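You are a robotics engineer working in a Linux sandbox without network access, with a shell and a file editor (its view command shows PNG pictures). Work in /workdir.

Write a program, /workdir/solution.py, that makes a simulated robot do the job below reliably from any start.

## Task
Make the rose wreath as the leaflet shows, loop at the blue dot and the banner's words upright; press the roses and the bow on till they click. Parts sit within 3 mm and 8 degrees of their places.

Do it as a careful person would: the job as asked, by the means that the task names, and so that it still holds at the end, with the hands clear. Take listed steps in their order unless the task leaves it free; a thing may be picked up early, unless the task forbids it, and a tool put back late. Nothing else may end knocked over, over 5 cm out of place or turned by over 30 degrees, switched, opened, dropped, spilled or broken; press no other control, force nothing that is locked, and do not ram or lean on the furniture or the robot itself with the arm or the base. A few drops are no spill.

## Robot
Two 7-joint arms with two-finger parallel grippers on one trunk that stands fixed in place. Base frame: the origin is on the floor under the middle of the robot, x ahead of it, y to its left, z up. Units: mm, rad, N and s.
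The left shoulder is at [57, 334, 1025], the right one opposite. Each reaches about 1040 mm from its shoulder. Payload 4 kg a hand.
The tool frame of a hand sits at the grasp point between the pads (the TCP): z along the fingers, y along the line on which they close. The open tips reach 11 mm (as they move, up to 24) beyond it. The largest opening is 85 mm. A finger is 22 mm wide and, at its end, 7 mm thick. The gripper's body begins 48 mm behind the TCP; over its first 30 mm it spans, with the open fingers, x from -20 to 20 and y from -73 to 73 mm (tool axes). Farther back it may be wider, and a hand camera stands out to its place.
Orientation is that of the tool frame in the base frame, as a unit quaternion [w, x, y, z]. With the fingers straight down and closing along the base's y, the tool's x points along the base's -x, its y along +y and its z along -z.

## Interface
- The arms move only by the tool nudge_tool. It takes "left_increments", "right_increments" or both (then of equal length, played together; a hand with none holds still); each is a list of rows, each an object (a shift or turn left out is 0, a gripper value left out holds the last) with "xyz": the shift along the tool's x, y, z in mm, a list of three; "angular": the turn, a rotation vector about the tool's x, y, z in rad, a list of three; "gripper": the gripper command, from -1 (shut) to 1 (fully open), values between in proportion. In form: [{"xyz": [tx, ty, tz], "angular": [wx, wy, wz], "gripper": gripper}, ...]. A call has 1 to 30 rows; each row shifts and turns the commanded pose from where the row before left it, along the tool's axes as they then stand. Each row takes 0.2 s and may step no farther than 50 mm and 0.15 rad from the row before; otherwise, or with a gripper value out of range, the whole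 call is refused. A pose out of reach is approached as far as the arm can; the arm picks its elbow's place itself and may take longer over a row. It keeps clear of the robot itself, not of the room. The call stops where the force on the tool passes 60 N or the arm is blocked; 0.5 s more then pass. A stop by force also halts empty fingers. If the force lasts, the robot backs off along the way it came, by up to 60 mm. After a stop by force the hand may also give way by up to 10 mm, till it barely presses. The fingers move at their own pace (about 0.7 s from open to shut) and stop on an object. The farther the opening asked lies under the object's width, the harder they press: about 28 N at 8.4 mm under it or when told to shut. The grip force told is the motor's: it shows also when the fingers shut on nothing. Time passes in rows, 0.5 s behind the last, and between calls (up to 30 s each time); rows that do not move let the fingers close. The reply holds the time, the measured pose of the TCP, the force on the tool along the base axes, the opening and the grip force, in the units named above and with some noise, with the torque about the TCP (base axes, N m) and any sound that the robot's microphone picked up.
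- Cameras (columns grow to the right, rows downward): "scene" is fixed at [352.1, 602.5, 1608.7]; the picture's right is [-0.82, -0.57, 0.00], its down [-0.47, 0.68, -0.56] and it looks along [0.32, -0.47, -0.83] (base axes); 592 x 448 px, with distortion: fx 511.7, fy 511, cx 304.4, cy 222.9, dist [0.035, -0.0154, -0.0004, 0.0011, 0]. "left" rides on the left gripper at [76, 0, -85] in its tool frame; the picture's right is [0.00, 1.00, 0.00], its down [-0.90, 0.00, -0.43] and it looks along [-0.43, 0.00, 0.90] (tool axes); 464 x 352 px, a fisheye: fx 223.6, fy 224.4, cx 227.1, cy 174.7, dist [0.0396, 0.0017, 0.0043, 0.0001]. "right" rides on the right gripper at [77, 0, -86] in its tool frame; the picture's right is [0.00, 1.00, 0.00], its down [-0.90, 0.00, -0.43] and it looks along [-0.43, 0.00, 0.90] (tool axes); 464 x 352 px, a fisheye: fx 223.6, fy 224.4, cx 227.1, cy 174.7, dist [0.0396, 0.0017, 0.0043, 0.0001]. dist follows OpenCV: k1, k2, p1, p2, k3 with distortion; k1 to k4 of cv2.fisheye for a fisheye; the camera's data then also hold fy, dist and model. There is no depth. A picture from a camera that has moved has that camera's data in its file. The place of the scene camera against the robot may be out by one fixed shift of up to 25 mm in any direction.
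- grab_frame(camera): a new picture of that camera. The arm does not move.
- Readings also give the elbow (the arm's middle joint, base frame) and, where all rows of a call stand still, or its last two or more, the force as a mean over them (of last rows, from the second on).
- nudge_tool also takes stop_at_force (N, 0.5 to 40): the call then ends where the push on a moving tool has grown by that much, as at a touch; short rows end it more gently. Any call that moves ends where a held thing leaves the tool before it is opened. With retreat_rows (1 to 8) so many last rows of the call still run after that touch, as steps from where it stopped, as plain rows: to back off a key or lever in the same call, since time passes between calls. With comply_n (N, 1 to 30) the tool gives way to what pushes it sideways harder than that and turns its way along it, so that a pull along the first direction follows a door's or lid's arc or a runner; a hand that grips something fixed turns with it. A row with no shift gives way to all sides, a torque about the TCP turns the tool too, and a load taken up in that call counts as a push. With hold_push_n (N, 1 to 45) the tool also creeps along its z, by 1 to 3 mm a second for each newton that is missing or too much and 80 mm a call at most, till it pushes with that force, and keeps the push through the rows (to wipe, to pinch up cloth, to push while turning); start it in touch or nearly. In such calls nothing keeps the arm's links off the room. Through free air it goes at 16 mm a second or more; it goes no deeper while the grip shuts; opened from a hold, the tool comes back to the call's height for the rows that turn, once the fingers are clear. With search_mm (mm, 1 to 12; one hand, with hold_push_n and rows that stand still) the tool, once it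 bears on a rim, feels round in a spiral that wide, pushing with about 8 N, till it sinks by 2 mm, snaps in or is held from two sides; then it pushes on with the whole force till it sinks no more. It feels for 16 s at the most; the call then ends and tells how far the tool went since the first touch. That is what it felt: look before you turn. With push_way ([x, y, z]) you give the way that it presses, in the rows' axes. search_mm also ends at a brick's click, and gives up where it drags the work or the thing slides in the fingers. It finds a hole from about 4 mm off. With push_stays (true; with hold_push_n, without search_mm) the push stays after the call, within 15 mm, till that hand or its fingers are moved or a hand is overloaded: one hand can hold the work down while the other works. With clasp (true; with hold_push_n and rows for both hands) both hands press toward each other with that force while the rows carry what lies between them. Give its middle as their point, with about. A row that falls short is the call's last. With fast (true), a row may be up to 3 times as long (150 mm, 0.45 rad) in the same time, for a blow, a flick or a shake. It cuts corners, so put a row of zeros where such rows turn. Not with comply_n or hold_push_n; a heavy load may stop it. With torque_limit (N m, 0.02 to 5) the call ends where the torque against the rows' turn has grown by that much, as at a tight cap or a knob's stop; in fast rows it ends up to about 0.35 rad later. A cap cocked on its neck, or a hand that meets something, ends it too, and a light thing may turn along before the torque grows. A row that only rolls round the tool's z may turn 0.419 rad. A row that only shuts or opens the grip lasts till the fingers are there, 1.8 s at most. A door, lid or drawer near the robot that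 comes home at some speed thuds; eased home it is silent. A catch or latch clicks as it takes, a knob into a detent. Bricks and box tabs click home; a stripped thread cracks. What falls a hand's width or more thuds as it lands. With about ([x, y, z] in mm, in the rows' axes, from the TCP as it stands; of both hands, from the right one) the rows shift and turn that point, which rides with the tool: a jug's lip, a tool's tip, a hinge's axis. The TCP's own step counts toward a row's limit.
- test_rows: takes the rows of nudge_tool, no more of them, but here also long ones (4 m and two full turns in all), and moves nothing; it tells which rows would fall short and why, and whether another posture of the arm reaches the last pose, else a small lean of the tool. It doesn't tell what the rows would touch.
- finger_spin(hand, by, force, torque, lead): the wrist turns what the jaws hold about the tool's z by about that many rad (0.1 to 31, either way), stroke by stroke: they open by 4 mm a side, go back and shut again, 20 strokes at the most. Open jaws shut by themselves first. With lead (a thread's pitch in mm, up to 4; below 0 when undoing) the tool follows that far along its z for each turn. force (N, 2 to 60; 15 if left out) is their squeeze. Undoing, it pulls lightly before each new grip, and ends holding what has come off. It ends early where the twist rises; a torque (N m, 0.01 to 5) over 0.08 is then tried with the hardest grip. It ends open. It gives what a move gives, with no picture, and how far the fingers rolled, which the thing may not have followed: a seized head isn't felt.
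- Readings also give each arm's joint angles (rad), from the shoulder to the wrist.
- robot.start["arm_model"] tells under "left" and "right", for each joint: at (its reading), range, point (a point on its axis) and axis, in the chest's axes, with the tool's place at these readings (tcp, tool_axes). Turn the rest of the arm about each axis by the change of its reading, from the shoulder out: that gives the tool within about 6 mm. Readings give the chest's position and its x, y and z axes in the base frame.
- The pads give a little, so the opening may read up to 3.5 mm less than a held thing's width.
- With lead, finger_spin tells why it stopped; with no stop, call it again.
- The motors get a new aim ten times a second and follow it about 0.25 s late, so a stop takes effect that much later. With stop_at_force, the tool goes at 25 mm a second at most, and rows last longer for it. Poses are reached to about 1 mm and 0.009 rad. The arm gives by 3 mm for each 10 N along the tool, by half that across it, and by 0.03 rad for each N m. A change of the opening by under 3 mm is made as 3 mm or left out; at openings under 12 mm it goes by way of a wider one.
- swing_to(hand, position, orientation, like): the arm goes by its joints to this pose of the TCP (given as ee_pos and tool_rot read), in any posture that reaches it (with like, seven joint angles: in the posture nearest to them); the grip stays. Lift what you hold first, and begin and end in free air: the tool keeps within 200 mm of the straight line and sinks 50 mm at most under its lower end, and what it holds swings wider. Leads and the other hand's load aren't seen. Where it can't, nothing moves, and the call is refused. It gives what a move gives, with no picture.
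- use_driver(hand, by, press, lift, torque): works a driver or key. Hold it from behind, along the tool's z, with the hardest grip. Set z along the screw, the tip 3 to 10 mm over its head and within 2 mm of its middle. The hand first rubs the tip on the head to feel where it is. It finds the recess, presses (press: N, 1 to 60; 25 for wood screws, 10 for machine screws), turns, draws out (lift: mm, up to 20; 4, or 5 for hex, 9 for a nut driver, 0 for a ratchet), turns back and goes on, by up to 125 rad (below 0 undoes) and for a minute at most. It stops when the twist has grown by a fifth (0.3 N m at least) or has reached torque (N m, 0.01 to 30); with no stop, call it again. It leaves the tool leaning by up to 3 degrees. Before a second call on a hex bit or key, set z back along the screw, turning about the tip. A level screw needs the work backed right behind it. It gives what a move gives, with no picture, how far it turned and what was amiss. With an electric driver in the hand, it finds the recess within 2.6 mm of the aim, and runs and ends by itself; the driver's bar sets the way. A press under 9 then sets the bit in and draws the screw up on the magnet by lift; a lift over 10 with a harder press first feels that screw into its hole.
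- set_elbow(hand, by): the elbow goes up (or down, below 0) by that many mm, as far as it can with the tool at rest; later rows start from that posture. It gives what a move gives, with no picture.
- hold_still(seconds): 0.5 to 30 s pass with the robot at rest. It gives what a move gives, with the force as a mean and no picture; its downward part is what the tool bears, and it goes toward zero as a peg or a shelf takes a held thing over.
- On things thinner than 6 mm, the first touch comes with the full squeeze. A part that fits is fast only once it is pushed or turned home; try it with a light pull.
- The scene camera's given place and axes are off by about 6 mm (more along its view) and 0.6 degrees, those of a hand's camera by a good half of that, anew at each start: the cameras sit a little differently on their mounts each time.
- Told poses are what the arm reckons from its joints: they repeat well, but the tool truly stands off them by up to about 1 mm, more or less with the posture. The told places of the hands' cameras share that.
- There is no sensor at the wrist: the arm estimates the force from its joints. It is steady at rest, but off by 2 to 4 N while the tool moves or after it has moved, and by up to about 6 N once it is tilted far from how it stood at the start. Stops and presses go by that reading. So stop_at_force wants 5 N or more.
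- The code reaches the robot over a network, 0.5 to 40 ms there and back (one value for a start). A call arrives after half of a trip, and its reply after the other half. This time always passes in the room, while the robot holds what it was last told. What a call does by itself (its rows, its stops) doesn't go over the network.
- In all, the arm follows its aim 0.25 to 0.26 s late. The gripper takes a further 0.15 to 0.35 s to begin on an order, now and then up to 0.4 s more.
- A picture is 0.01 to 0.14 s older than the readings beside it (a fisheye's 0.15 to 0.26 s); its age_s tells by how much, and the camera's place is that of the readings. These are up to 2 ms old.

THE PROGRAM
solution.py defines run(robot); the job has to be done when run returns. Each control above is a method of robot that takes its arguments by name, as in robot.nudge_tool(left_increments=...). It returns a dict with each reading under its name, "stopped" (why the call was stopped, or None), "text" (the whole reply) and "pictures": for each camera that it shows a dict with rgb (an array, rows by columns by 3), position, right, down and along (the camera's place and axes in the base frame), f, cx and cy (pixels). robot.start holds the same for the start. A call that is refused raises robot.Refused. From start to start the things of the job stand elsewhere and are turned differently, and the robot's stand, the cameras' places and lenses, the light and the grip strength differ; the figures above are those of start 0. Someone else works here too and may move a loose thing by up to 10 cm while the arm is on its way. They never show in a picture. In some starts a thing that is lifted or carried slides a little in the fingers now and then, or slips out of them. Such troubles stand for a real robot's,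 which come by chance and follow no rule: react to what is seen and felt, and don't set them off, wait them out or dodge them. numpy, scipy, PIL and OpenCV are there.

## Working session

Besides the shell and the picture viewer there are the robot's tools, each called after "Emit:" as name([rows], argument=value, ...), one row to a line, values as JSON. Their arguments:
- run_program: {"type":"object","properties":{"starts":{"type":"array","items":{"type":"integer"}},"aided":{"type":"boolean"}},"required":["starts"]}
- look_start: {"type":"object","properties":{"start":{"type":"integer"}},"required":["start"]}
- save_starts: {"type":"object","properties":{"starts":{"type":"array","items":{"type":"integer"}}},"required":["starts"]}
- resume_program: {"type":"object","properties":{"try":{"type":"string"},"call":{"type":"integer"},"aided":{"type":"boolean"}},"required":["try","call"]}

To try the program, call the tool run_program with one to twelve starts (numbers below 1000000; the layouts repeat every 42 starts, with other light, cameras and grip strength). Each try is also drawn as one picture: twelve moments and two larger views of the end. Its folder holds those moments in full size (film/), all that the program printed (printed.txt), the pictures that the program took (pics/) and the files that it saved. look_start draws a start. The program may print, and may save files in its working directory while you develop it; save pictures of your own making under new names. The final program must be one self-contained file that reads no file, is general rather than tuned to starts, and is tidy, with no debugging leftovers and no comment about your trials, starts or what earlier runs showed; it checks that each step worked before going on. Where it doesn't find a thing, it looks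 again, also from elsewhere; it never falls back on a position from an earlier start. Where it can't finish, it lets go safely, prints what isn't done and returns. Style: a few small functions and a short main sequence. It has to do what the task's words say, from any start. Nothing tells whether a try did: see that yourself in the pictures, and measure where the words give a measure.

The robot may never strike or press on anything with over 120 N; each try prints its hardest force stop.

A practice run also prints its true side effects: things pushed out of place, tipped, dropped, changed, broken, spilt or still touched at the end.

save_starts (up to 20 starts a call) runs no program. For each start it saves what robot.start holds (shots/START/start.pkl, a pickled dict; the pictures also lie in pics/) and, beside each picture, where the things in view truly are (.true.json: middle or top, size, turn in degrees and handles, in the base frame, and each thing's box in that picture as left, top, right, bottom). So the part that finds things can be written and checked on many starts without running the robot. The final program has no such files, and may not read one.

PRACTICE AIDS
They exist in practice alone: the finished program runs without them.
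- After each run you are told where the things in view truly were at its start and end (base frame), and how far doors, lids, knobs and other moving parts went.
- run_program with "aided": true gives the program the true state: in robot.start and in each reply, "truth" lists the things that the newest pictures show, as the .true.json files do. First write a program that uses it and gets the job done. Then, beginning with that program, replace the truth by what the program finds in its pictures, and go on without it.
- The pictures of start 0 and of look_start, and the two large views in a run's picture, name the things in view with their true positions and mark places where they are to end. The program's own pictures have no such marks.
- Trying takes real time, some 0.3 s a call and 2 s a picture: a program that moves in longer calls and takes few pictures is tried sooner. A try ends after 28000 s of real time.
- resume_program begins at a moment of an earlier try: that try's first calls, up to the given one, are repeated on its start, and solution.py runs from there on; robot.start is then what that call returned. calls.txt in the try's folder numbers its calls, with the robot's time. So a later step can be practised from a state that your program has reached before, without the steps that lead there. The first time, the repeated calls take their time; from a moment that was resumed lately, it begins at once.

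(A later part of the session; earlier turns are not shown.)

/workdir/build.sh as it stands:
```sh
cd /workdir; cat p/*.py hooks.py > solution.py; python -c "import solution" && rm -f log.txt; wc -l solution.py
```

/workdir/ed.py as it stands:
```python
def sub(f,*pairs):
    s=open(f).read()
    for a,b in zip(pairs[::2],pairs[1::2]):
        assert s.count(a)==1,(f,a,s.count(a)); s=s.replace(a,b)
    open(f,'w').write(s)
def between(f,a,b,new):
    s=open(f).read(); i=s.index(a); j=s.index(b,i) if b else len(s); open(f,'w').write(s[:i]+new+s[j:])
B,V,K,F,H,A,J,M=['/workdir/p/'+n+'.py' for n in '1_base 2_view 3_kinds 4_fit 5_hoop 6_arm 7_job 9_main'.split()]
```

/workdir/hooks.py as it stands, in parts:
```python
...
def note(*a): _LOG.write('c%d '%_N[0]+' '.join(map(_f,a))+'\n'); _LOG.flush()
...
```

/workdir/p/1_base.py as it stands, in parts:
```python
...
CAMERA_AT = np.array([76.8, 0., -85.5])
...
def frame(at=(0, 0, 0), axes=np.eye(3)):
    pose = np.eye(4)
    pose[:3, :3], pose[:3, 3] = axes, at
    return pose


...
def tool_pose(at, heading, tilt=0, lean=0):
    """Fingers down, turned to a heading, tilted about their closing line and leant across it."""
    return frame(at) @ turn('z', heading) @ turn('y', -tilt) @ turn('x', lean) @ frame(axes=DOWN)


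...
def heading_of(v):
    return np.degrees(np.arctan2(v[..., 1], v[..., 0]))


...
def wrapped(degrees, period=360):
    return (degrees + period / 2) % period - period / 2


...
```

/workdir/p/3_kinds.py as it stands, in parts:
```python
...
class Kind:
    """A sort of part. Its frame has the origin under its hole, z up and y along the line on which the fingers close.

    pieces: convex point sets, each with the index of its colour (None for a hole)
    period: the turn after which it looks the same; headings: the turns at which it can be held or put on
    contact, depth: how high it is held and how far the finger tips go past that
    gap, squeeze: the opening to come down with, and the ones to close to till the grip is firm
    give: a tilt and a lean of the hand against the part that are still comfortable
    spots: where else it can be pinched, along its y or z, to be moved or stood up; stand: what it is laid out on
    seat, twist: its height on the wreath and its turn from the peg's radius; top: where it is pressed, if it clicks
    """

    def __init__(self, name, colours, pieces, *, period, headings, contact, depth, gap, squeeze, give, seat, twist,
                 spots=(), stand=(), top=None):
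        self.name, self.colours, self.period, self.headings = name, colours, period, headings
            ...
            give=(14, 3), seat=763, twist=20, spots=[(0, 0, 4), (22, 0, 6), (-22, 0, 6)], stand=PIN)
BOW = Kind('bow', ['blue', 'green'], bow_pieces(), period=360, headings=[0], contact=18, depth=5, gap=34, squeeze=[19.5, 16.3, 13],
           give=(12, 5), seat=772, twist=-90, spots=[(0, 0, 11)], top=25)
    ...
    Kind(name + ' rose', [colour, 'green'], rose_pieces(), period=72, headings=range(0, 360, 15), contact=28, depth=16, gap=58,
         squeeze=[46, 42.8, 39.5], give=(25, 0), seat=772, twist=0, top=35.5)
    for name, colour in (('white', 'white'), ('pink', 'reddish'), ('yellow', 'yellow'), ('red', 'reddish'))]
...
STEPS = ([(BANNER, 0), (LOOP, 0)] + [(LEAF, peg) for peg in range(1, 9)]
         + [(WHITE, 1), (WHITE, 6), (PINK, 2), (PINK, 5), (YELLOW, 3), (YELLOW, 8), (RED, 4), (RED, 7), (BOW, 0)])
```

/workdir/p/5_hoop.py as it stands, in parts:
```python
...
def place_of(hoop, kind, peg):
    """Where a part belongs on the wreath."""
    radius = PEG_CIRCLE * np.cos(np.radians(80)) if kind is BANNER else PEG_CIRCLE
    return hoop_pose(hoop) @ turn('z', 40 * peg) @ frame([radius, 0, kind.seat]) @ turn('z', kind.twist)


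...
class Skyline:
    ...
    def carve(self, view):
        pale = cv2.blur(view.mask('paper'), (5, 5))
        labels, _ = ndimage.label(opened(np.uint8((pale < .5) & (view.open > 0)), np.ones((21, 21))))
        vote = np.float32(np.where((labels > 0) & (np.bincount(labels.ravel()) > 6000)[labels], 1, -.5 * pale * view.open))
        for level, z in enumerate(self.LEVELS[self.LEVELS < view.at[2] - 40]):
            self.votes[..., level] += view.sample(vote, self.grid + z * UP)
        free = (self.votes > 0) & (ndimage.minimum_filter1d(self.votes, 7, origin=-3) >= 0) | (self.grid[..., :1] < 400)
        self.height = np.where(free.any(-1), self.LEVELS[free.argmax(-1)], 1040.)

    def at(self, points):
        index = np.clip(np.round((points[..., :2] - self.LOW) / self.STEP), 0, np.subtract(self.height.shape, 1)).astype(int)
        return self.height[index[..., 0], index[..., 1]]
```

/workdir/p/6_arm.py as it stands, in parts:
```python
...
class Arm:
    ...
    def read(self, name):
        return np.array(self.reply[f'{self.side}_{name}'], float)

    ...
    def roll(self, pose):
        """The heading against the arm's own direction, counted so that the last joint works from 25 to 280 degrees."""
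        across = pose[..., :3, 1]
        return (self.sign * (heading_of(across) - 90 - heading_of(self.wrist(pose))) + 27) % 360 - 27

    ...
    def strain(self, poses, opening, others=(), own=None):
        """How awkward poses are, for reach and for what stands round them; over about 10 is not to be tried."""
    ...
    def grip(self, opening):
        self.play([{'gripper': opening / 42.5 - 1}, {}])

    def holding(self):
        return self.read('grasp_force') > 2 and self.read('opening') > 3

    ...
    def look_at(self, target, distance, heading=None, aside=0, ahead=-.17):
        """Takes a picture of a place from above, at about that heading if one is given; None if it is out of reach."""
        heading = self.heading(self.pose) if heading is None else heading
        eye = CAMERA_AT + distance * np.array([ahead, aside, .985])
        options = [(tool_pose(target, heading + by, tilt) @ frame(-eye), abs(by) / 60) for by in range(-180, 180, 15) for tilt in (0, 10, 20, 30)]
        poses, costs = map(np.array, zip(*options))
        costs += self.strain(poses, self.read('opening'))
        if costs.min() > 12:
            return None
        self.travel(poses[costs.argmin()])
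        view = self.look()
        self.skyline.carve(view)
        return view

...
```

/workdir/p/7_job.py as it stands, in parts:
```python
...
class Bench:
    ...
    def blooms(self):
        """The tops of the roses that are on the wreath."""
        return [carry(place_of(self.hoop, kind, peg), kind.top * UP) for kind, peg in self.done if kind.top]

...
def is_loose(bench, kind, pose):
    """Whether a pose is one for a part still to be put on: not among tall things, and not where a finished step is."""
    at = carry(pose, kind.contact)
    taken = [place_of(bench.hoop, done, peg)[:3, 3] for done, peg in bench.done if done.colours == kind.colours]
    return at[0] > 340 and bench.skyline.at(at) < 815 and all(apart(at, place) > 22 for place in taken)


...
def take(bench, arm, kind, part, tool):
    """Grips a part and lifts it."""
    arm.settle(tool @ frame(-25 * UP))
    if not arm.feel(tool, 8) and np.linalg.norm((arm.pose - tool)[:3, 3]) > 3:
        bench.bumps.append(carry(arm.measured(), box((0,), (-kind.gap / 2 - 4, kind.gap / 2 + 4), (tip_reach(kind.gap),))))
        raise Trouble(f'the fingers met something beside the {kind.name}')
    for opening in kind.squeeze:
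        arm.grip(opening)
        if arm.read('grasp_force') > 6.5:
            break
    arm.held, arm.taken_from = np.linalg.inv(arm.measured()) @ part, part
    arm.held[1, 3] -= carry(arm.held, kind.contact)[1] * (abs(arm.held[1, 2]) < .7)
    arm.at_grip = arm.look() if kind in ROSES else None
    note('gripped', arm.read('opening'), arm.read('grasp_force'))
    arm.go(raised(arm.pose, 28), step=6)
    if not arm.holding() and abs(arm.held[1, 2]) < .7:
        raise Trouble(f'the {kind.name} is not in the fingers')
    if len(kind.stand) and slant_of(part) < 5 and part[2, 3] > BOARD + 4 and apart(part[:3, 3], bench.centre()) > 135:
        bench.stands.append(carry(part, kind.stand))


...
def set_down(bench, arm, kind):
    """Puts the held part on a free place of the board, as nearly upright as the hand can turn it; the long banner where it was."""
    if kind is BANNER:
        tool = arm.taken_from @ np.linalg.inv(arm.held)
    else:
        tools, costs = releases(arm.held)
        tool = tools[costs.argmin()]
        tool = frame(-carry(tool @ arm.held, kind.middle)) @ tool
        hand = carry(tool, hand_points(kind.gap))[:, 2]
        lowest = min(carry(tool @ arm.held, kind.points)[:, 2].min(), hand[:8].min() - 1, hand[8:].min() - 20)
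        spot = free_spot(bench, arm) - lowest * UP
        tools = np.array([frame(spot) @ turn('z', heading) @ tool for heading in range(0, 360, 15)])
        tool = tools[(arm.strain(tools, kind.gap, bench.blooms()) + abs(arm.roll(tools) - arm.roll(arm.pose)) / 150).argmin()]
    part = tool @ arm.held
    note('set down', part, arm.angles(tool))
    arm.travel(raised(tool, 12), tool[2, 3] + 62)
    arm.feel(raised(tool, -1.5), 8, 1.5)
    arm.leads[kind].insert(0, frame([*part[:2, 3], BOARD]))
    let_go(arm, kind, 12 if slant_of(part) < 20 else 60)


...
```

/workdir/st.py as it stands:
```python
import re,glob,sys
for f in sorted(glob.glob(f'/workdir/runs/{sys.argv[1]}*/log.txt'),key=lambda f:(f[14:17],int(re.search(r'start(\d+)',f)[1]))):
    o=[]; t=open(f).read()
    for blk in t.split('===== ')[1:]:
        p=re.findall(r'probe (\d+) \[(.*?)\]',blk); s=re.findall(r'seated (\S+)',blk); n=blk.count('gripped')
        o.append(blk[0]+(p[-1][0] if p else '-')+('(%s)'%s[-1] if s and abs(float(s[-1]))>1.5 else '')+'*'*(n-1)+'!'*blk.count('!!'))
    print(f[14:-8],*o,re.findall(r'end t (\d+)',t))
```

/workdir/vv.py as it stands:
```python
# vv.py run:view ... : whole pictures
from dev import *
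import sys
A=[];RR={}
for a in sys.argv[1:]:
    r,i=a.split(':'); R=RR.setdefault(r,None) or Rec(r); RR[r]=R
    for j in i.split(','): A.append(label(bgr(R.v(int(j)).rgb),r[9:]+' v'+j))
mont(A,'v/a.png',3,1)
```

Emit:
run_program(starts=[155,72,67,57,66,69])

```text
start 155: the program ran to its end; ended at 1957 s after 1178 calls; force stops 0; side effects: none; picture: runs/029_start155/film.png
truly, at the start (base frame, mm): wreath hoop middle [636.0, -77.0, 765.0], turned -94.0 degrees; greeting banner middle [732.0, 209.0, 769.0], turned -88.0 degrees; hanging loop middle [641.0, 117.0, 769.0], turned -178.0 degrees; leaf pair middle [520.0, 295.0, 768.0], turned -88.0 degrees; leaf pair middle [522.0, 203.0, 768.0], turned -88.0 degrees; leaf pair middle [525.0, 111.0, 768.0], turned -88.0 degrees; leaf pair middle [578.0, 297.0, 768.0], turned -88.0 degrees; leaf pair middle [580.0, 205.0, 768.0], turned -88.0 degrees; leaf pair middle [583.0, 113.0, 768.0], turned -88.0 degrees; leaf pair middle [636.0, 298.0, 768.0], turned -88.0 degrees; leaf pair middle [638.0, 206.0, 768.0], turned -88.0 degrees; wreath rose middle [627.0, -364.0, 774.0], turned 125.0 degrees; wreath rose middle [487.0, -298.0, 768.0], turned 47.0 degrees; wreath rose middle [725.0, -416.0, 774.0], turned 103.0 degrees; wreath rose middle [578.0, -459.0, 774.0], turned 11.0 degrees; wreath rose middle [675.0, -491.0, 774.0], turned -79.0 degrees
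truly, at the end (base frame, mm): wreath hoop middle [605.0, -77.0, 765.0], turned -94.0 degrees; greeting banner middle [621.0, -79.0, 761.0], turned -94.0 degrees; hanging loop middle [716.0, -85.0, 765.0], turned -94.0 degrees; leaf pair middle [614.0, -169.0, 767.0], turned -64.0 degrees; leaf pair middle [553.0, -154.0, 767.0], turned -104.0 degrees; leaf pair middle [519.0, -39.0, 767.0], turned 176.0 degrees; leaf pair middle [564.0, 6.0, 767.0], turned -44.0 degrees; leaf pair middle [515.0, -103.0, 767.0], turned -143.0 degrees; leaf pair middle [671.0, -142.0, 767.0], turned -24.0 degrees; leaf pair middle [627.0, 13.0, 767.0], turned -84.0 degrees; leaf pair middle [680.0, -22.0, 767.0], turned -124.0 degrees; wreath rose middle [680.0, -22.0, 789.0], turned 156.0 degrees; wreath rose middle [487.0, -298.0, 768.0], turned 47.0 degrees; wreath rose middle [725.0, -416.0, 774.0], turned 103.0 degrees; wreath rose middle [578.0, -459.0, 774.0], turned 11.0 degrees; wreath rose middle [675.0, -491.0, 774.0], turned -79.0 degrees
Peg 6: no loose white rose is to be seen.
Peg 6: no loose white rose is to be seen.
Peg 6: no loose white rose is to be seen.
Peg 6: no loose white rose is to be seen.
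Peg 6: no loose white rose is to be seen.
Peg 6: no loose white rose is to be seen.
Peg 6: no loose white rose is to be seen.
Peg 6: no loose white rose is to be seen.
Stopped: the white rose for peg 6 could not be put on

start 72: the program ran to its end; ended at 920 s after 650 calls; force stops 0; side effects: none; picture: runs/029_start72/film.png
truly, at the start (base frame, mm): wreath hoop middle [582.0, -19.0, 765.0], turned -89.0 degrees; greeting banner middle [685.0, 255.0, 769.0], turned -90.0 degrees; hanging loop middle [591.0, 166.0, 769.0], turned 180.0 degrees; leaf pair middle [475.0, 347.0, 768.0], turned -90.0 degrees; leaf pair middle [475.0, 255.0, 768.0], turned -90.0 degrees; leaf pair middle [475.0, 163.0, 768.0], turned -90.0 degrees; leaf pair middle [533.0, 347.0, 768.0], turned -90.0 degrees; leaf pair middle [533.0, 255.0, 768.0], turned -90.0 degrees; leaf pair middle [533.0, 163.0, 768.0], turned -90.0 degrees; leaf pair middle [591.0, 347.0, 768.0], turned -90.0 degrees; leaf pair middle [591.0, 255.0, 768.0], turned -90.0 degrees; wreath rose middle [631.0, -336.0, 774.0], turned 56.0 degrees; wreath rose middle [472.0, -282.0, 774.0], turned 113.0 degrees; wreath rose middle [757.0, -333.0, 765.0], turned 119.0 degrees; wreath rose middle [480.0, -494.0, 768.0], turned 25.0 degrees; wreath rose middle [594.0, -429.0, 774.0], turned -87.0 degrees
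truly, at the end (base frame, mm): wreath hoop middle [579.0, -17.0, 765.0], turned -90.0 degrees; greeting banner middle [595.0, -16.0, 761.0], turned -90.0 degrees; hanging loop middle [690.0, -17.0, 765.0], turned -90.0 degrees; leaf pair middle [532.0, -97.0, 767.0], turned -99.0 degrees; leaf pair middle [595.0, -108.0, 767.0], turned -59.0 degrees; leaf pair middle [650.0, -76.0, 767.0], turned -19.0 degrees; leaf pair middle [532.0, 63.0, 767.0], turned -40.0 degrees; leaf pair middle [650.0, 44.0, 767.0], turned -120.0 degrees; leaf pair middle [594.0, 75.0, 767.0], turned -80.0 degrees; leaf pair middle [492.0, -48.0, 767.0], turned -139.0 degrees; leaf pair middle [491.0, 15.0, 767.0], turned -180.0 degrees; wreath rose middle [650.0, 43.0, 789.0], turned 96.0 degrees; wreath rose middle [491.0, -49.0, 789.0], turned 141.0 degrees; wreath rose middle [650.0, -76.0, 789.0], turned -135.0 degrees; wreath rose middle [595.0, -108.0, 789.0], turned 32.0 degrees; wreath rose middle [595.0, 75.0, 789.0], turned -45.0 degrees
Peg 0: the bow does not sit right.

start 67: the program ran to its end; ended at 842 s after 615 calls; force stops 0; side effects: none; picture: runs/029_start67/film.png
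truly, at the start (base frame, mm): wreath hoop middle [617.0, -132.0, 765.0], turned 5.0 degrees; greeting banner middle [735.0, 155.0, 769.0], turned -90.0 degrees; hanging loop middle [641.0, 66.0, 769.0], turned 180.0 degrees; leaf pair middle [525.0, 247.0, 768.0], turned -90.0 degrees; leaf pair middle [525.0, 155.0, 768.0], turned -90.0 degrees; leaf pair middle [525.0, 63.0, 768.0], turned -90.0 degrees; leaf pair middle [583.0, 247.0, 768.0], turned -90.0 degrees; leaf pair middle [583.0, 155.0, 768.0], turned -90.0 degrees; leaf pair middle [583.0, 63.0, 768.0], turned -90.0 degrees; leaf pair middle [641.0, 247.0, 768.0], turned -90.0 degrees; leaf pair middle [641.0, 155.0, 768.0], turned -90.0 degrees; wreath rose middle [646.0, -421.0, 774.0], turned 107.0 degrees; wreath rose middle [555.0, -299.0, 774.0], turned -4.0 degrees; wreath rose middle [715.0, -437.0, 774.0], turned 108.0 degrees; wreath rose middle [499.0, -589.0, 768.0], turned -109.0 degrees; wreath rose middle [624.0, -491.0, 774.0], turned 98.0 degrees
truly, at the end (base frame, mm): wreath hoop middle [556.0, -134.0, 765.0], turned 4.0 degrees; greeting banner middle [554.0, -117.0, 761.0], turned 5.0 degrees; hanging loop middle [547.0, -22.0, 765.0], turned 4.0 degrees; leaf pair middle [491.0, -67.0, 767.0], turned -25.0 degrees; leaf pair middle [531.0, -223.0, 767.0], turned -86.0 degrees; leaf pair middle [479.0, -186.0, 767.0], turned -125.0 degrees; leaf pair middle [639.0, -174.0, 767.0], turned 175.0 degrees; leaf pair middle [645.0, -110.0, 767.0], turned 35.0 degrees; leaf pair middle [609.0, -58.0, 767.0], turned -106.0 degrees; leaf pair middle [463.0, -125.0, 767.0], turned -165.0 degrees; leaf pair middle [594.0, -219.0, 767.0], turned -46.0 degrees; wreath rose middle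 [490.0, -67.0, 789.0], turned 150.0 degrees; wreath rose middle [594.0, -218.0, 789.0], turned -29.0 degrees; wreath rose middle [479.0, -186.0, 789.0], turned 154.0 degrees; wreath rose middle [646.0, -110.0, 789.0], turned -95.0 degrees; wreath rose middle [463.0, -125.0, 789.0], turned 120.0 degrees

start 57: the program ran to its end; ended at 851 s after 608 calls; force stops 0; side effects: wreath bow broken; picture: runs/029_start57/film.png
truly, at the start (base frame, mm): wreath hoop middle [732.0, -32.0, 765.0], turned -89.0 degrees; greeting banner middle [785.0, 255.0, 769.0], turned -90.0 degrees; hanging loop middle [691.0, 166.0, 769.0], turned 180.0 degrees; leaf pair middle [575.0, 347.0, 768.0], turned -90.0 degrees; leaf pair middle [575.0, 255.0, 768.0], turned -90.0 degrees; leaf pair middle [575.0, 163.0, 768.0], turned -90.0 degrees; leaf pair middle [633.0, 347.0, 768.0], turned -90.0 degrees; leaf pair middle [633.0, 255.0, 768.0], turned -90.0 degrees; leaf pair middle [633.0, 163.0, 768.0], turned -90.0 degrees; leaf pair middle [691.0, 347.0, 768.0], turned -90.0 degrees; leaf pair middle [691.0, 255.0, 768.0], turned -90.0 degrees; wreath rose middle [751.0, -353.0, 774.0], turned 178.0 degrees; wreath rose middle [559.0, -283.0, 774.0], turned 129.0 degrees; wreath rose middle [850.0, -372.0, 774.0], turned -123.0 degrees; wreath rose middle [589.0, -483.0, 768.0], turned -114.0 degrees; wreath rose middle [698.0, -430.0, 774.0], turned -94.0 degrees
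truly, at the end (base frame, mm): wreath hoop middle [621.0, -27.0, 765.0], turned -89.0 degrees; greeting banner middle [637.0, -26.0, 761.0], turned -89.0 degrees; hanging loop middle [732.0, -24.0, 765.0], turned -88.0 degrees; leaf pair middle [535.0, -60.0, 767.0], turned -138.0 degrees; leaf pair middle [533.0, 3.0, 767.0], turned -178.0 degrees; leaf pair middle [577.0, -108.0, 767.0], turned -99.0 degrees; leaf pair middle [573.0, 53.0, 767.0], turned -38.0 degrees; leaf pair middle [636.0, 65.0, 767.0], turned -78.0 degrees; leaf pair middle [691.0, 34.0, 767.0], turned -119.0 degrees; leaf pair middle [694.0, -85.0, 767.0], turned -19.0 degrees; leaf pair middle [639.0, -118.0, 767.0], turned -59.0 degrees; wreath rose middle [691.0, 34.0, 789.0], turned -139.0 degrees; wreath rose middle [534.0, -60.0, 789.0], turned 157.0 degrees; wreath rose middle [693.0, -85.0, 789.0], turned -99.0 degrees; wreath rose middle [639.0, -118.0, 789.0], turned -65.0 degrees; wreath rose middle [635.0, 65.0, 789.0], turned -55.0 degrees

start 66: the program ran to its end; ended at 921 s after 648 calls; force stops 0; side effects: none; picture: runs/029_start66/film.png
truly, at the start (base frame, mm): wreath hoop middle [735.0, -73.0, 765.0], turned -90.0 degrees; greeting banner middle [792.0, 211.0, 769.0], turned -88.0 degrees; hanging loop middle [701.0, 119.0, 769.0], turned -178.0 degrees; leaf pair middle [580.0, 297.0, 768.0], turned -88.0 degrees; leaf pair middle [582.0, 205.0, 768.0], turned -88.0 degrees; leaf pair middle [585.0, 113.0, 768.0], turned -88.0 degrees; leaf pair middle [638.0, 299.0, 768.0], turned -88.0 degrees; leaf pair middle [640.0, 207.0, 768.0], turned -88.0 degrees; leaf pair middle [643.0, 115.0, 768.0], turned -88.0 degrees; leaf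 pair middle [696.0, 300.0, 768.0], turned -88.0 degrees; leaf pair middle [698.0, 208.0, 768.0], turned -88.0 degrees; wreath rose middle [715.0, -424.0, 774.0], turned 29.0 degrees; wreath rose middle [563.0, -258.0, 774.0], turned -128.0 degrees; wreath rose middle [842.0, -397.0, 774.0], turned 3.0 degrees; wreath rose middle [559.0, -457.0, 774.0], turned 176.0 degrees; wreath rose middle [700.0, -555.0, 765.0], turned 29.0 degrees
truly, at the end (base frame, mm): wreath hoop middle [606.0, -70.0, 765.0], turned -90.0 degrees; greeting banner middle [622.0, -70.0, 761.0], turned -90.0 degrees; hanging loop middle [717.0, -70.0, 765.0], turned -90.0 degrees; leaf pair middle [519.0, -102.0, 767.0], turned -140.0 degrees; leaf pair middle [622.0, -162.0, 767.0], turned -59.0 degrees; leaf pair middle [677.0, -130.0, 767.0], turned -19.0 degrees; leaf pair middle [622.0, 21.0, 767.0], turned -79.0 degrees; leaf pair middle [677.0, -11.0, 767.0], turned -119.0 degrees; leaf pair middle [518.0, -38.0, 767.0], turned -179.0 degrees; leaf pair middle [559.0, -151.0, 767.0], turned -100.0 degrees; leaf pair middle [560.0, 10.0, 767.0], turned -39.0 degrees; wreath rose middle [677.0, -11.0, 789.0], turned -3.0 degrees; wreath rose middle [622.0, 21.0, 789.0], turned -103.0 degrees; wreath rose middle [677.0, -130.0, 789.0], turned 28.0 degrees; wreath rose middle [622.0, -162.0, 789.0], turned -125.0 degrees; wreath rose middle [518.0, -102.0, 789.0], turned 103.0 degrees

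start 69: the program ran to its end; ended at 1111 s after 829 calls; force stops 0; side effects: none; picture: runs/029_start69/film.png
truly, at the start (base frame, mm): wreath hoop middle [693.0, -92.0, 765.0], turned -90.0 degrees; greeting banner middle [723.0, 196.0, 769.0], turned -91.0 degrees; hanging loop middle [627.0, 110.0, 769.0], turned 179.0 degrees; leaf pair middle [515.0, 293.0, 768.0], turned -91.0 degrees; leaf pair middle [513.0, 201.0, 768.0], turned -91.0 degrees; leaf pair middle [511.0, 109.0, 768.0], turned -91.0 degrees; leaf pair middle [573.0, 292.0, 768.0], turned -91.0 degrees; leaf pair middle [571.0, 200.0, 768.0], turned -91.0 degrees; leaf pair middle [569.0, 108.0, 768.0], turned -91.0 degrees; leaf pair middle [631.0, 291.0, 768.0], turned -91.0 degrees; leaf pair middle [629.0, 199.0, 768.0], turned -91.0 degrees; wreath rose middle [642.0, -415.0, 774.0], turned 22.0 degrees; wreath rose middle [510.0, -278.0, 774.0], turned 118.0 degrees; wreath rose middle [705.0, -343.0, 774.0], turned -92.0 degrees; wreath rose middle [468.0, -502.0, 765.0], turned 153.0 degrees; wreath rose middle [665.0, -489.0, 774.0], turned 165.0 degrees
truly, at the end (base frame, mm): wreath hoop middle [595.0, -93.0, 765.0], turned -90.0 degrees; greeting banner middle [611.0, -92.0, 761.0], turned -90.0 degrees; hanging loop middle [707.0, -92.0, 765.0], turned -89.0 degrees; leaf pair middle [509.0, -125.0, 767.0], turned -138.0 degrees; leaf pair middle [549.0, -174.0, 767.0], turned -100.0 degrees; leaf pair middle [612.0, -184.0, 767.0], turned -58.0 degrees; leaf pair middle [611.0, -2.0, 767.0], turned -79.0 degrees; leaf pair middle [667.0, -152.0, 767.0], turned -19.0 degrees; leaf pair middle [548.0, -13.0, 767.0], turned -40.0 degrees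; leaf pair middle [508.0, -62.0, 767.0], turned -179.0 degrees; leaf pair middle [666.0, -33.0, 767.0], turned -119.0 degrees; wreath rose middle [666.0, -32.0, 789.0], turned 63.0 degrees; wreath rose middle [508.0, -125.0, 789.0], turned 142.0 degrees; wreath rose middle [548.0, -12.0, 789.0], turned -66.0 degrees; wreath rose middle [612.0, -184.0, 789.0], turned -127.0 degrees; wreath rose middle [611.0, -1.0, 789.0], turned -145.0 degrees
Peg 0: no loose bow is to be seen.
Peg 0: no loose bow is to be seen.
Peg 0: no loose bow is to be seen.
Peg 0: no loose bow is to be seen.
Peg 0: no loose bow is to be seen.
Peg 0: no loose bow is to be seen.
Peg 0: no loose bow is to be seen.
Peg 0: no loose bow is to be seen.
Stopped: the bow for peg 0 could not be put on
```

```bash
cd /workdir && python st.py 029; cat > lg.sh <<'E'
# lg.sh run 'step pattern' [nlines] : log of one step
grep -v " view \|hoop \[" /workdir/runs/$1/log.txt | sed -n "/===== $2/,\$p" | awk 'NR>1 && /=====/{exit} {print}' | cut -c1-${4:-150} | head -${3:-30}
E
sh lg.sh 029_start155 'white rose 6' 14; sh lg.sh 029_start57 bow; sh lg.sh 029_start69 bow 22; sh lg.sh 029_start72 bow 40
```

```text
029_start57 b0 l0 l0 l0 l0 l0 l0 l0 l2 l0 w0 w0 p0 p0 y0 y0 r0 r0 b4* ['850']
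029_start66 b0 l0 l0 l1 l0 l0 l0 l0 l3 l0 w0 w0 p0 p2* y3 y0 r0 r0 b0* ['920']
029_start67 b0 l0 l0 l3 l0 l0 l0 l0 l0 l0 w0 w0 p0 p0 y0 y0 r0 r0 b15 ['842']
029_start69 b0 l0 l0 l0 l0 l1 l1 l0 l0 l0 w0 w0 p0 p0 y0 y0 r0 r0** b-!!!!!!!!! ['1111']
029_start72 b0 l0 l0 l0 l0 l0 l0 l0 l0 l0 w0 w0 p0 p0 y0 y0* r0 r0 b0**! ['920']
029_start155 b0 l0 l0 l0 l0 l0 l0 l0 l0 l0 w0 w-!!!!!!!!! ['1956']
c313 ===== white rose 6 t 414.50
c314 poor <788.0 -256.0 756.0|24.0 0.0 0.0> inf
c315 poor <854.0 -88.0 756.0|48.0 0.0 0.0> inf
c318 first <449.5 -302.9 739.3|3.3 11.1 5.5> 0.39
c325 tries (0.983, 65) (0.987, 65) (0.991, 67) (0.992, 66) (0.993, 67) (0.997, 64) (0.998, 79) (1.0, 65)
c325 poor <456.5 -300.6 704.2|61.2 -51.9 -47.4> 0.98
c328 first <398.5 -345.4 754.7|3.1 -1.7 6.5> 0.31
c335 tries (0.936, 71) (0.943, 75) (0.944, 66) (0.947, 73) (0.95, 77) (0.953, 76) (0.954, 77) (0.958, 69)
c335 poor <391.8 -350.4 766.3|-84.7 -24.2 -69.7> 0.94
c336 poor <899.0 -190.0 756.0|48.0 0.0 0.0> inf
c339 first <453.9 -328.3 750.8|54.0 8.8 -3.0> 0.34
c346 tries (0.854, 64) (0.865, 62) (0.865, 63) (0.869, 63) (0.872, 63) (0.875, 65) (0.883, 65) (0.884, 64)
c346 poor <461.6 -324.0 754.6|-75.6 -12.1 63.5> 0.85
c356 poor <791.0 -256.0 756.0|60.0 0.0 0.0> inf
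c539 ===== bow 0 t 725.70
c542 first <762.5 -455.0 759.2|-0.5 0.2 -0.1> 0.05
c542 plan bow <762.5 -455.0 759.2|-0.5 0.2 -0.1> 0.05 False 6.70 [-182.3 -5.8 -39.8]
c544 plan bow <763.3 -456.8 756.0|-0.7 -0.0 -0.0> 0.07 False 6.06 [-182.5 -5.9 -39.8]
c547    event stopped in row 2 (right hand): the held thing left the tool; the commanded pose is now the measured one crack 
c548 gripped 19.10 16.00
c549 set down <627.3 -278.2 756.3|-14.3 2.3 1.2> [-196.4 -14.0 -35.5]
c556 first <631.5 -272.6 756.3|-16.8 2.1 3.4> 0.05
c563 tries (0.08, 0) (0.08, 1) (0.081, 1) (0.082, 1) (0.876, 153)
c563 plan bow <631.6 -273.3 757.0|-17.3 -0.2 1.0> 0.08 True 12.28 [-17.3 3.0 9.5]
c566 plan bow <631.7 -273.6 756.1|-17.3 0.0 -0.0> 0.08 True 10.63 [-17.3 3.0 9.5]
c573 gripped 16.10 17.60
c576 in hand <0.5 0.3 -0.3|-1.1 2.0 1.9> 0.07
c576 peg [0.8 -0.0 0.0] 0.53 [0.0 0.5 9.5]
c581 probe 0 [0.0 0.0 0.0] 2.70 [-0.8 1.1 1.6] 18.00
c586 probe 1 [-0.1 1.5 -0.1] 2.33 [-1.2 0.0 3.3] 18.00
c589 probe 2 [1.3 0.8 0.1] 2.85 [-1.8 0.0 3.4] 17.70
c592 probe 3 [1.3 -0.7 0.2] 2.53 [-1.2 0.1 3.3] 17.70
c597 probe 4 [0.1 -1.5 0.1] 0.10 [-0.7 -0.6 -1.6] 17.60
c598 seated 0.60 [-0.8 0.0 0.0]
c599 in hand <0.6 0.1 -0.0|-0.5 -0.3 1.3> 0.09
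c599 on peg <2.0 -1.2 1.7|-0.4 -0.5 1.3>
c602 check <0.1 0.5 1.5|-0.2 -0.4 0.1> 0.06
c605    event None snap 
c605 press 7 1.85 [-5.2 -1.9 10.8] True
c608 end t 850.50
c586 ===== bow 0 t 817.50
c608 !! Peg 0: no loose bow is to be seen.
c614 check <0.3 2.6 1.5|0.2 -0.6 0.4> 0.94
c614 peg [0.2 0.0 0.0] 0.52 [-3.1 0.8 9.4]
c617 poor <772.6 -188.6 750.0|0.0 0.0 0.0> inf
c639 !! Peg 0: no loose bow is to be seen.
c645 check <0.2 2.3 1.5|-0.0 -0.7 0.2> 0.94
c645 peg [0.5 0.2 0.0] 0.57 [-2.9 1.6 9.4]
c648 poor <751.9 -167.5 750.0|0.0 0.0 0.0> inf
c670 !! Peg 0: no loose bow is to be seen.
c676 check <0.1 3.1 1.5|-0.2 -0.5 0.3> 0.94
c676 peg [0.5 0.2 0.0] 0.57 [-2.9 1.6 9.4]
c679 poor <752.0 -167.6 750.0|0.0 0.0 0.0> inf
c702 poor <497.0 -682.0 756.0|-96.0 0.0 0.0> inf
c702 !! Peg 0: no loose bow is to be seen.
c708 check <0.4 2.3 1.5|-0.0 -0.8 0.3> 0.94
c708 peg [0.2 0.0 0.0] 0.58 [-3.2 0.8 9.4]
c711 poor <746.1 -179.2 750.0|0.0 0.0 0.0> inf
c733 !! Peg 0: no loose bow is to be seen.
c739 check <0.7 2.8 1.5|-0.4 -0.4 0.3> 0.94
c739 peg [0.2 0.5 0.0] 0.52 [-3.2 0.8 9.4]
c742 poor <746.2 -179.3 750.0|0.0 0.0 0.0> inf
c533 ===== bow 0 t 731.80
c536 first <572.6 -491.2 754.5|11.8 -0.2 1.1> 0.03
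c536 plan bow <572.6 -491.2 754.5|11.8 -0.2 1.1> 0.03 False 0.48 [-168.2 -1.0 4.9]
c538 poor <572.9 -492.0 747.3|12.2 -12.5 1.2> 0.94
c550 first <592.6 -551.5 755.0|11.9 -0.7 2.1> 0.03
c550 plan bow <592.6 -551.5 755.0|11.9 -0.7 2.1> 0.03 False 1.49 [-168.1 4.1 -19.6]
c552 plan bow <592.6 -552.0 754.9|12.2 0.0 0.0> 0.03 False 1.46 [-167.8 4.2 -19.6]
c559 gripped 15.60 9.40
c560 set down <478.4 -384.0 756.2|60.3 1.9 0.0> [-120.0 15.6 -9.0]
c562    event stopped in row 9 (right hand): the force on the tool changed by as much as was asked; the commanded pose now lies on the row's line, as 
c567 first <478.4 -384.7 757.6|60.3 0.5 0.5> 0.03
c574 tries (0.057, 0) (0.057, 1) (0.058, 0) (0.058, 1) (0.059, 0) (0.062, 1) (0.124, 9) (0.911, 163)
c574 plan bow <478.2 -384.8 757.1|60.3 -0.2 0.5> 0.06 True 9.04 [-298.4 17.9 1.4]
c576 plan bow <478.4 -384.5 756.1|60.4 0.0 -0.0> 0.07 True 8.52 [-298.3 17.9 1.4]
c581 gripped 17.60 14.00
c585 in hand <2.9 0.8 -0.2|-0.5 -4.1 3.1> 0.14
c585 peg [0.8 0.0 0.0] 0.58 [0.1 1.2 9.3]
c590 probe 0 [0.0 0.0 0.0] 3.20 [-0.7 -2.0 4.0] 12.30
c593 probe 1 [-0.0 1.5 0.2] 4.72 [-0.5 -0.6 9.4] 10.20
c597 probe 2 [1.3 0.8 -0.1] 4.66 [-2.3 -0.3 6.7] 10.30
c600 probe 3 [1.3 -0.7 -0.3] 4.46 [-0.1 -1.7 7.5] 9.70
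c603 probe 4 [0.0 -1.5 -0.2] -0.88 [1.8 -0.8 0.6] 10.10
c604 seated 1.42 [-0.3 -2.6 3.6]
c605 in hand <0.2 0.4 0.4|-0.0 -3.6 0.2> 0.08
c605 on peg <0.6 -1.5 3.2|-0.0 -3.5 -0.0>
c608 check <0.6 -0.4 1.5|7.5 -0.3 -0.2> 0.05
c608 !! Peg 0: the bow does not sit right.
c614 check <0.9 0.5 1.5|6.6 -0.4 -0.1> 0.06
c617 first <671.3 -18.0 770.3|-82.9 -4.4 -1.6> 0.07
c624 tries (0.084, 0) (0.085, 0) (0.086, 0) (0.087, 0) (0.481, 32) (1.053, 156)
c624 plan bow <671.7 -16.5 774.1|-82.4 0.1 0.5> 0.08 True 0.64 [-82.4 0.0 0.0]
c626 plan bow <671.7 -16.4 773.8|-82.3 -0.0 0.0> 0.09 True 0.00 [-82.3 0.0 0.0]
c631 gripped 16.10 9.40
c634 in hand <-0.5 -0.3 0.8|0.4 -0.3 -1.3> 0.05
c634 peg [0.5 0.0 0.0] 0.56 [-0.2 0.4 9.4]
c639 probe 0 [0.0 0.0 0.0] -0.60 [1.6 -0.5 2.5] 9.20
c640 seated 1.10 [0.5 -0.4 3.6]
c641 in hand <0.3 -0.0 0.4|-0.1 -0.9 -0.4> 0.06
c641 on peg <-0.1 -0.2 3.0|-0.0 -0.9 -0.6>
c644 check <0.5 0.2 1.5|-1.4 -0.6 -0.2> 0.07
```

```bash
cd /workdir && awk '{c=substr($1,2)+0} c>=586 && c<=608' runs/029_start69/log.txt | grep "view" | cut -c1-70;  sh lg.sh 029_start69 'red rose 7' 12; grep -n "view" runs/029_start155/log.txt | awk -F'[c ]+' '$2>=270 && $2<=356' | cut -c1-70 | head -30
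```

```text
c589    view 147 right [579.9 -332.7 919.6] [-169.3 0.1 -0.1]
c591    view 148 right [754.7 -312.7 921.1] [-34.2 -11.2 -16.3]
c593    view 149 right [763.9 -464.9 921.4] [-64.1 -18.2 -8.9]
c595    view 150 right [628.7 -516.1 920.5] [-64.2 -0.2 -0.1]
c598    view 151 right [697.4 -99.7 922.8] [-49.4 -7.8 -6.5]
c600    view 152 right [586.0 -241.8 919.9] [-49.0 0.1 0.2]
c602    view 153 right [586.5 -422.3 920.1] [-49.1 0.1 0.2]
c604    view 154 right [661.0 -527.3 915.9] [-49.1 -22.9 -19.5]
c606    view 155 right [804.2 -382.4 921.9] [-34.0 -11.1 -16.7]
c608    view 156 right [772.4 -188.2 921.9] [-19.3 -6.9 -18.8]
c503 ===== red rose 7 t 676.00
c506 first <465.6 -498.8 740.7|57.9 -13.1 -2.9> 0.41
c512 tries (0.06, 61) (0.061, 60) (0.061, 61) (0.062, 61) (0.064, 60) (0.065, 60) (0.068, 61) (0.073, 60)
c512 plan red rose <482.7 -501.4 755.6|-21.9 -59.0 19.6> 0.06 False 7.77 [-177.6 -3.3 3.9]
c514 plan red rose <482.4 -501.4 754.8|-22.0 -57.4 19.3> 0.07 False 7.50 [-178.0 -2.9 5.5]
c520 gripped 42.00 5.30
c521 set down <558.2 -437.6 759.9|-3.1 -33.8 10.1> [-165.0 -7.8 29.0]
c528 first <544.5 -441.5 743.4|59.4 -13.0 -15.1> 0.34
c535 tries (0.077, 55) (0.078, 55) (0.079, 55) (0.08, 55) (0.08, 56) (0.082, 56) (0.098, 56) (0.114, 56)
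c535 plan red rose <556.2 -437.6 761.2|-129.1 50.2 29.0> 0.08 False 3.42 [-170.6 10.0 -19.2]
c537 plan red rose <556.5 -437.5 761.4|-127.5 50.2 30.6> 0.08 False 2.80 [-170.0 9.6 -19.9]
c545 gripped 42.30 8.10
220:c270    view 77 left [665.3 -138.5 790.8] [156.5 -6.7 -15.1]
223:c272    view 78 left [665.4 -138.5 790.9] [156.5 -6.7 -15.1]
225:c274    view 79 left [661.8 -137.4 827.7] [156.5 -6.7 -15.2]
228:c278    view 80 right [584.4 -337.9 919.9] [-44.9 0.0 0.0]
229:c280    view 81 right [724.5 -316.9 923.9] [-44.9 -7.2 -7.1]
230:c282    view 82 right [704.0 -457.2 922.6] [-44.7 -14.0 -13.9]
231:c284    view 83 right [563.9 -477.5 923.3] [-44.7 -6.9 -7.3]
232:c287    view 84 right [658.7 -395.0 880.4] [-44.7 0.1 0.0]
235:c289    view 85 right [627.2 -362.4 821.9] [-40.2 0.1 -0.0]
237:c295    view 86 right [626.5 -362.6 789.5] [-41.6 0.1 -0.0]
239:c298    view 87 right [688.9 -52.1 851.4] [-8.7 0.0 -0.3]
245:c304    view 88 right [678.9 -21.4 807.1] [-8.9 -0.2 -0.1]
248:c307    view 89 right [678.1 -21.4 844.7] [-8.9 -0.2 -0.1]
257:c318    view 90 right [480.9 -328.2 879.8] [-39.1 0.3 -0.1]
259:c321    view 91 right [451.9 -284.5 831.7] [-264.1 0.2 0.0]
260:c323    view 92 right [439.1 -291.6 831.9] [-218.9 0.0 -0.1]
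261:c325    view 93 right [442.1 -318.4 831.3] [-129.0 0.2 -0.1]
264:c328    view 94 right [353.6 -355.8 890.1] [-128.9 -15.3 12.6]
266:c330    view 95 right [414.6 -358.9 847.1] [-39.1 0.0 0.1]
267:c333    view 96 right [396.4 -342.7 850.7] [-234.0 8.3 5.8]
268:c335    view 97 right [395.0 -343.2 849.9] [-219.2 6.3 7.7]
272:c339    view 98 right [339.9 -378.7 890.1] [-219.1 12.6 15.7]
274:c341    view 99 right [443.7 -338.9 843.2] [-128.8 -0.0 -0.2]
275:c343    view 100 right [470.1 -335.8 843.4] [-39.2 0.1 -0.1]
276:c346    view 101 right [456.5 -319.1 845.7] [-279.1 9.7 -1.7]
279:c349    view 102 right [557.3 -279.3 920.2] [-264.4 0.1 -0.0]
280:c351    view 103 right [707.5 -281.4 920.4] [-249.3 0.2 -0.2]
281:c353    view 104 right [721.5 -479.1 923.5] [-84.1 -9.9 -1.0]
282:c355    view 105 right [563.6 -508.0 920.5] [-84.0 0.2 -0.0]
```

```bash
cd /workdir && python vv.py 029_start69:147,149,150 029_start155:80,90,92
```

```text
(no output)
```

View /workdir/v/a.png

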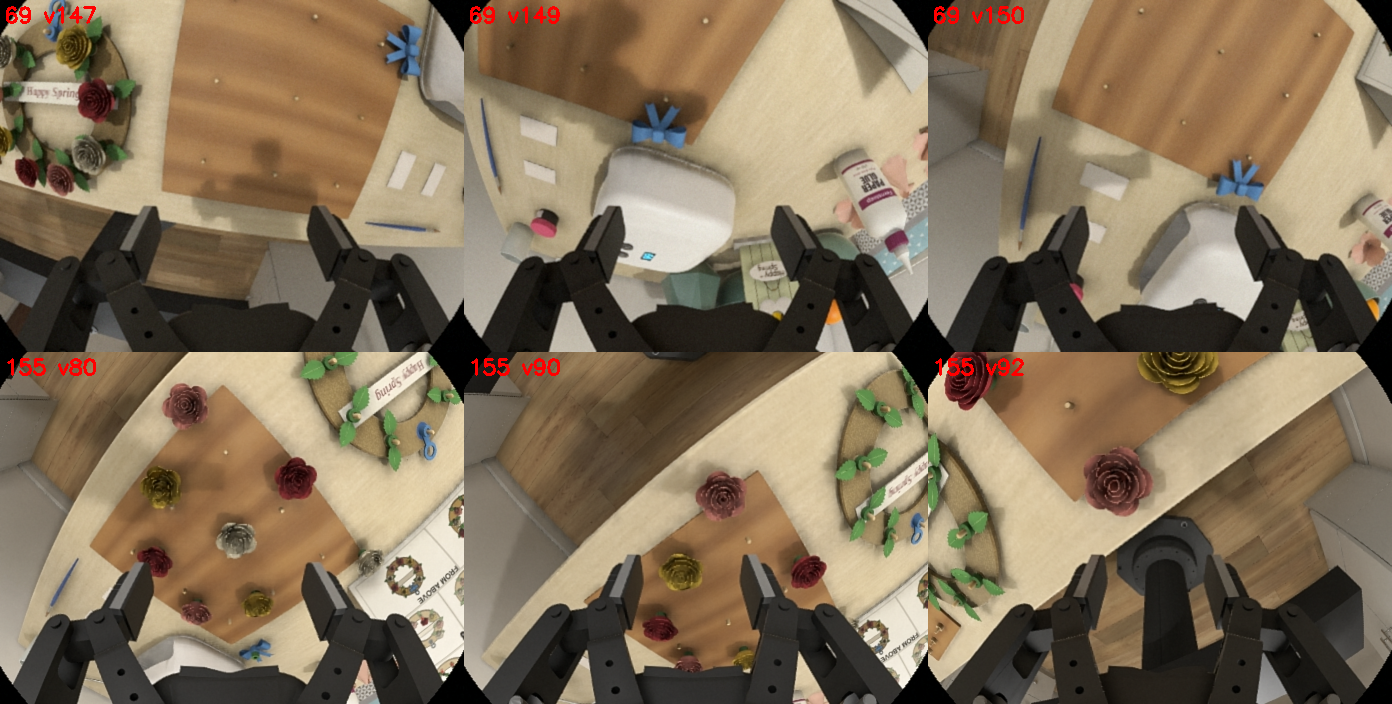

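```bash
cd /workdir && python - <<'E'
from ed import *
sub(H,"""        self.height = np.where(free.any(-1), self.LEVELS[free.argmax(-1)], 1040.)
""","""        height = np.where(free.any(-1), self.LEVELS[free.argmax(-1)], 1040.)
        # what could not be seen past is taken to rise steeply, like the leaflet
        self.height = np.minimum(height, 795 + 2.75 * self.STEP * ndimage.distance_transform_edt(height > 795))
""")
sub(K,"gap, squeeze: the opening to come down with, and the ones to close to till the grip is firm","gap, squeeze: the opening to come down with, and the widest and narrowest one to close to",
"squeeze=[19.5, 16.3, 13]","squeeze=[25.5, 10]","squeeze=[46, 42.8, 39.5]","squeeze=[49, 36]")
sub(A,"""        eye = CAMERA_AT + distance * np.array([ahead, aside, .985])
        options = [(tool_pose(target, heading + by, tilt) @ frame(-eye), abs(by) / 60) for by in range(-180, 180, 15) for tilt in (0, 10, 20, 30)]
""","""        eyes = [CAMERA_AT + distance * np.array(way) for way in ((ahead, aside, .985), (-.45, aside, .92), (-.45, aside, 1.15))]
        options = [(tool_pose(target, heading + by, tilt) @ frame(-eye), abs(by) / 60 + 3 * rank)
                   for rank, eye in enumerate(eyes) for by in range(-180, 180, 15) for tilt in (0, 10, 20, 30)]
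""","if costs.min() > 12:","if costs.min() > 16:",
"    def holding(self):",'''    def pinch(self, opening, least):
        """Closes by degrees till the grip is just firm; small changes go by way of a wider opening."""
        self.grip(opening)
        while self.read('grasp_force') < 7.5 and opening > least:
            note('pinch', opening, self.read('opening'), self.read('grasp_force'))
            step = 3.1 if self.read('grasp_force') < .8 else (11.5 - self.read('grasp_force')) / 4.5
            if step < 3:
                self.grip(opening + 3.1)
            opening -= step
            self.grip(opening)

    def holding(self):''')
sub(J,"""    for opening in kind.squeeze:
        arm.grip(opening)
        if arm.read('grasp_force') > 6.5:
            break
""","""    arm.pinch(kind.squeeze[0], kind.squeeze[-1])
""","bench.skyline.at(at) < 815","bench.skyline.at(at) < 880",
"""        tool = tools[(arm.strain(tools, kind.gap, bench.blooms()) + abs(arm.roll(tools) - arm.roll(arm.pose)) / 150).argmin()]
""","""        goal = place_of(bench.hoop, *STEPS[len(bench.done)])
        askew = abs(wrapped(heading_of((tools @ arm.held)[:, :3, 0]) - heading_of(goal[:3, 0]), kind.period)) * (kind not in ROSES)
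        tool = tools[(arm.strain(tools, kind.gap, bench.blooms()) + abs(arm.roll(tools) - arm.roll(arm.pose)) / 150 + askew / 30).argmin()]
""")
E
sh build.sh
```

```text
1369 solution.py
```

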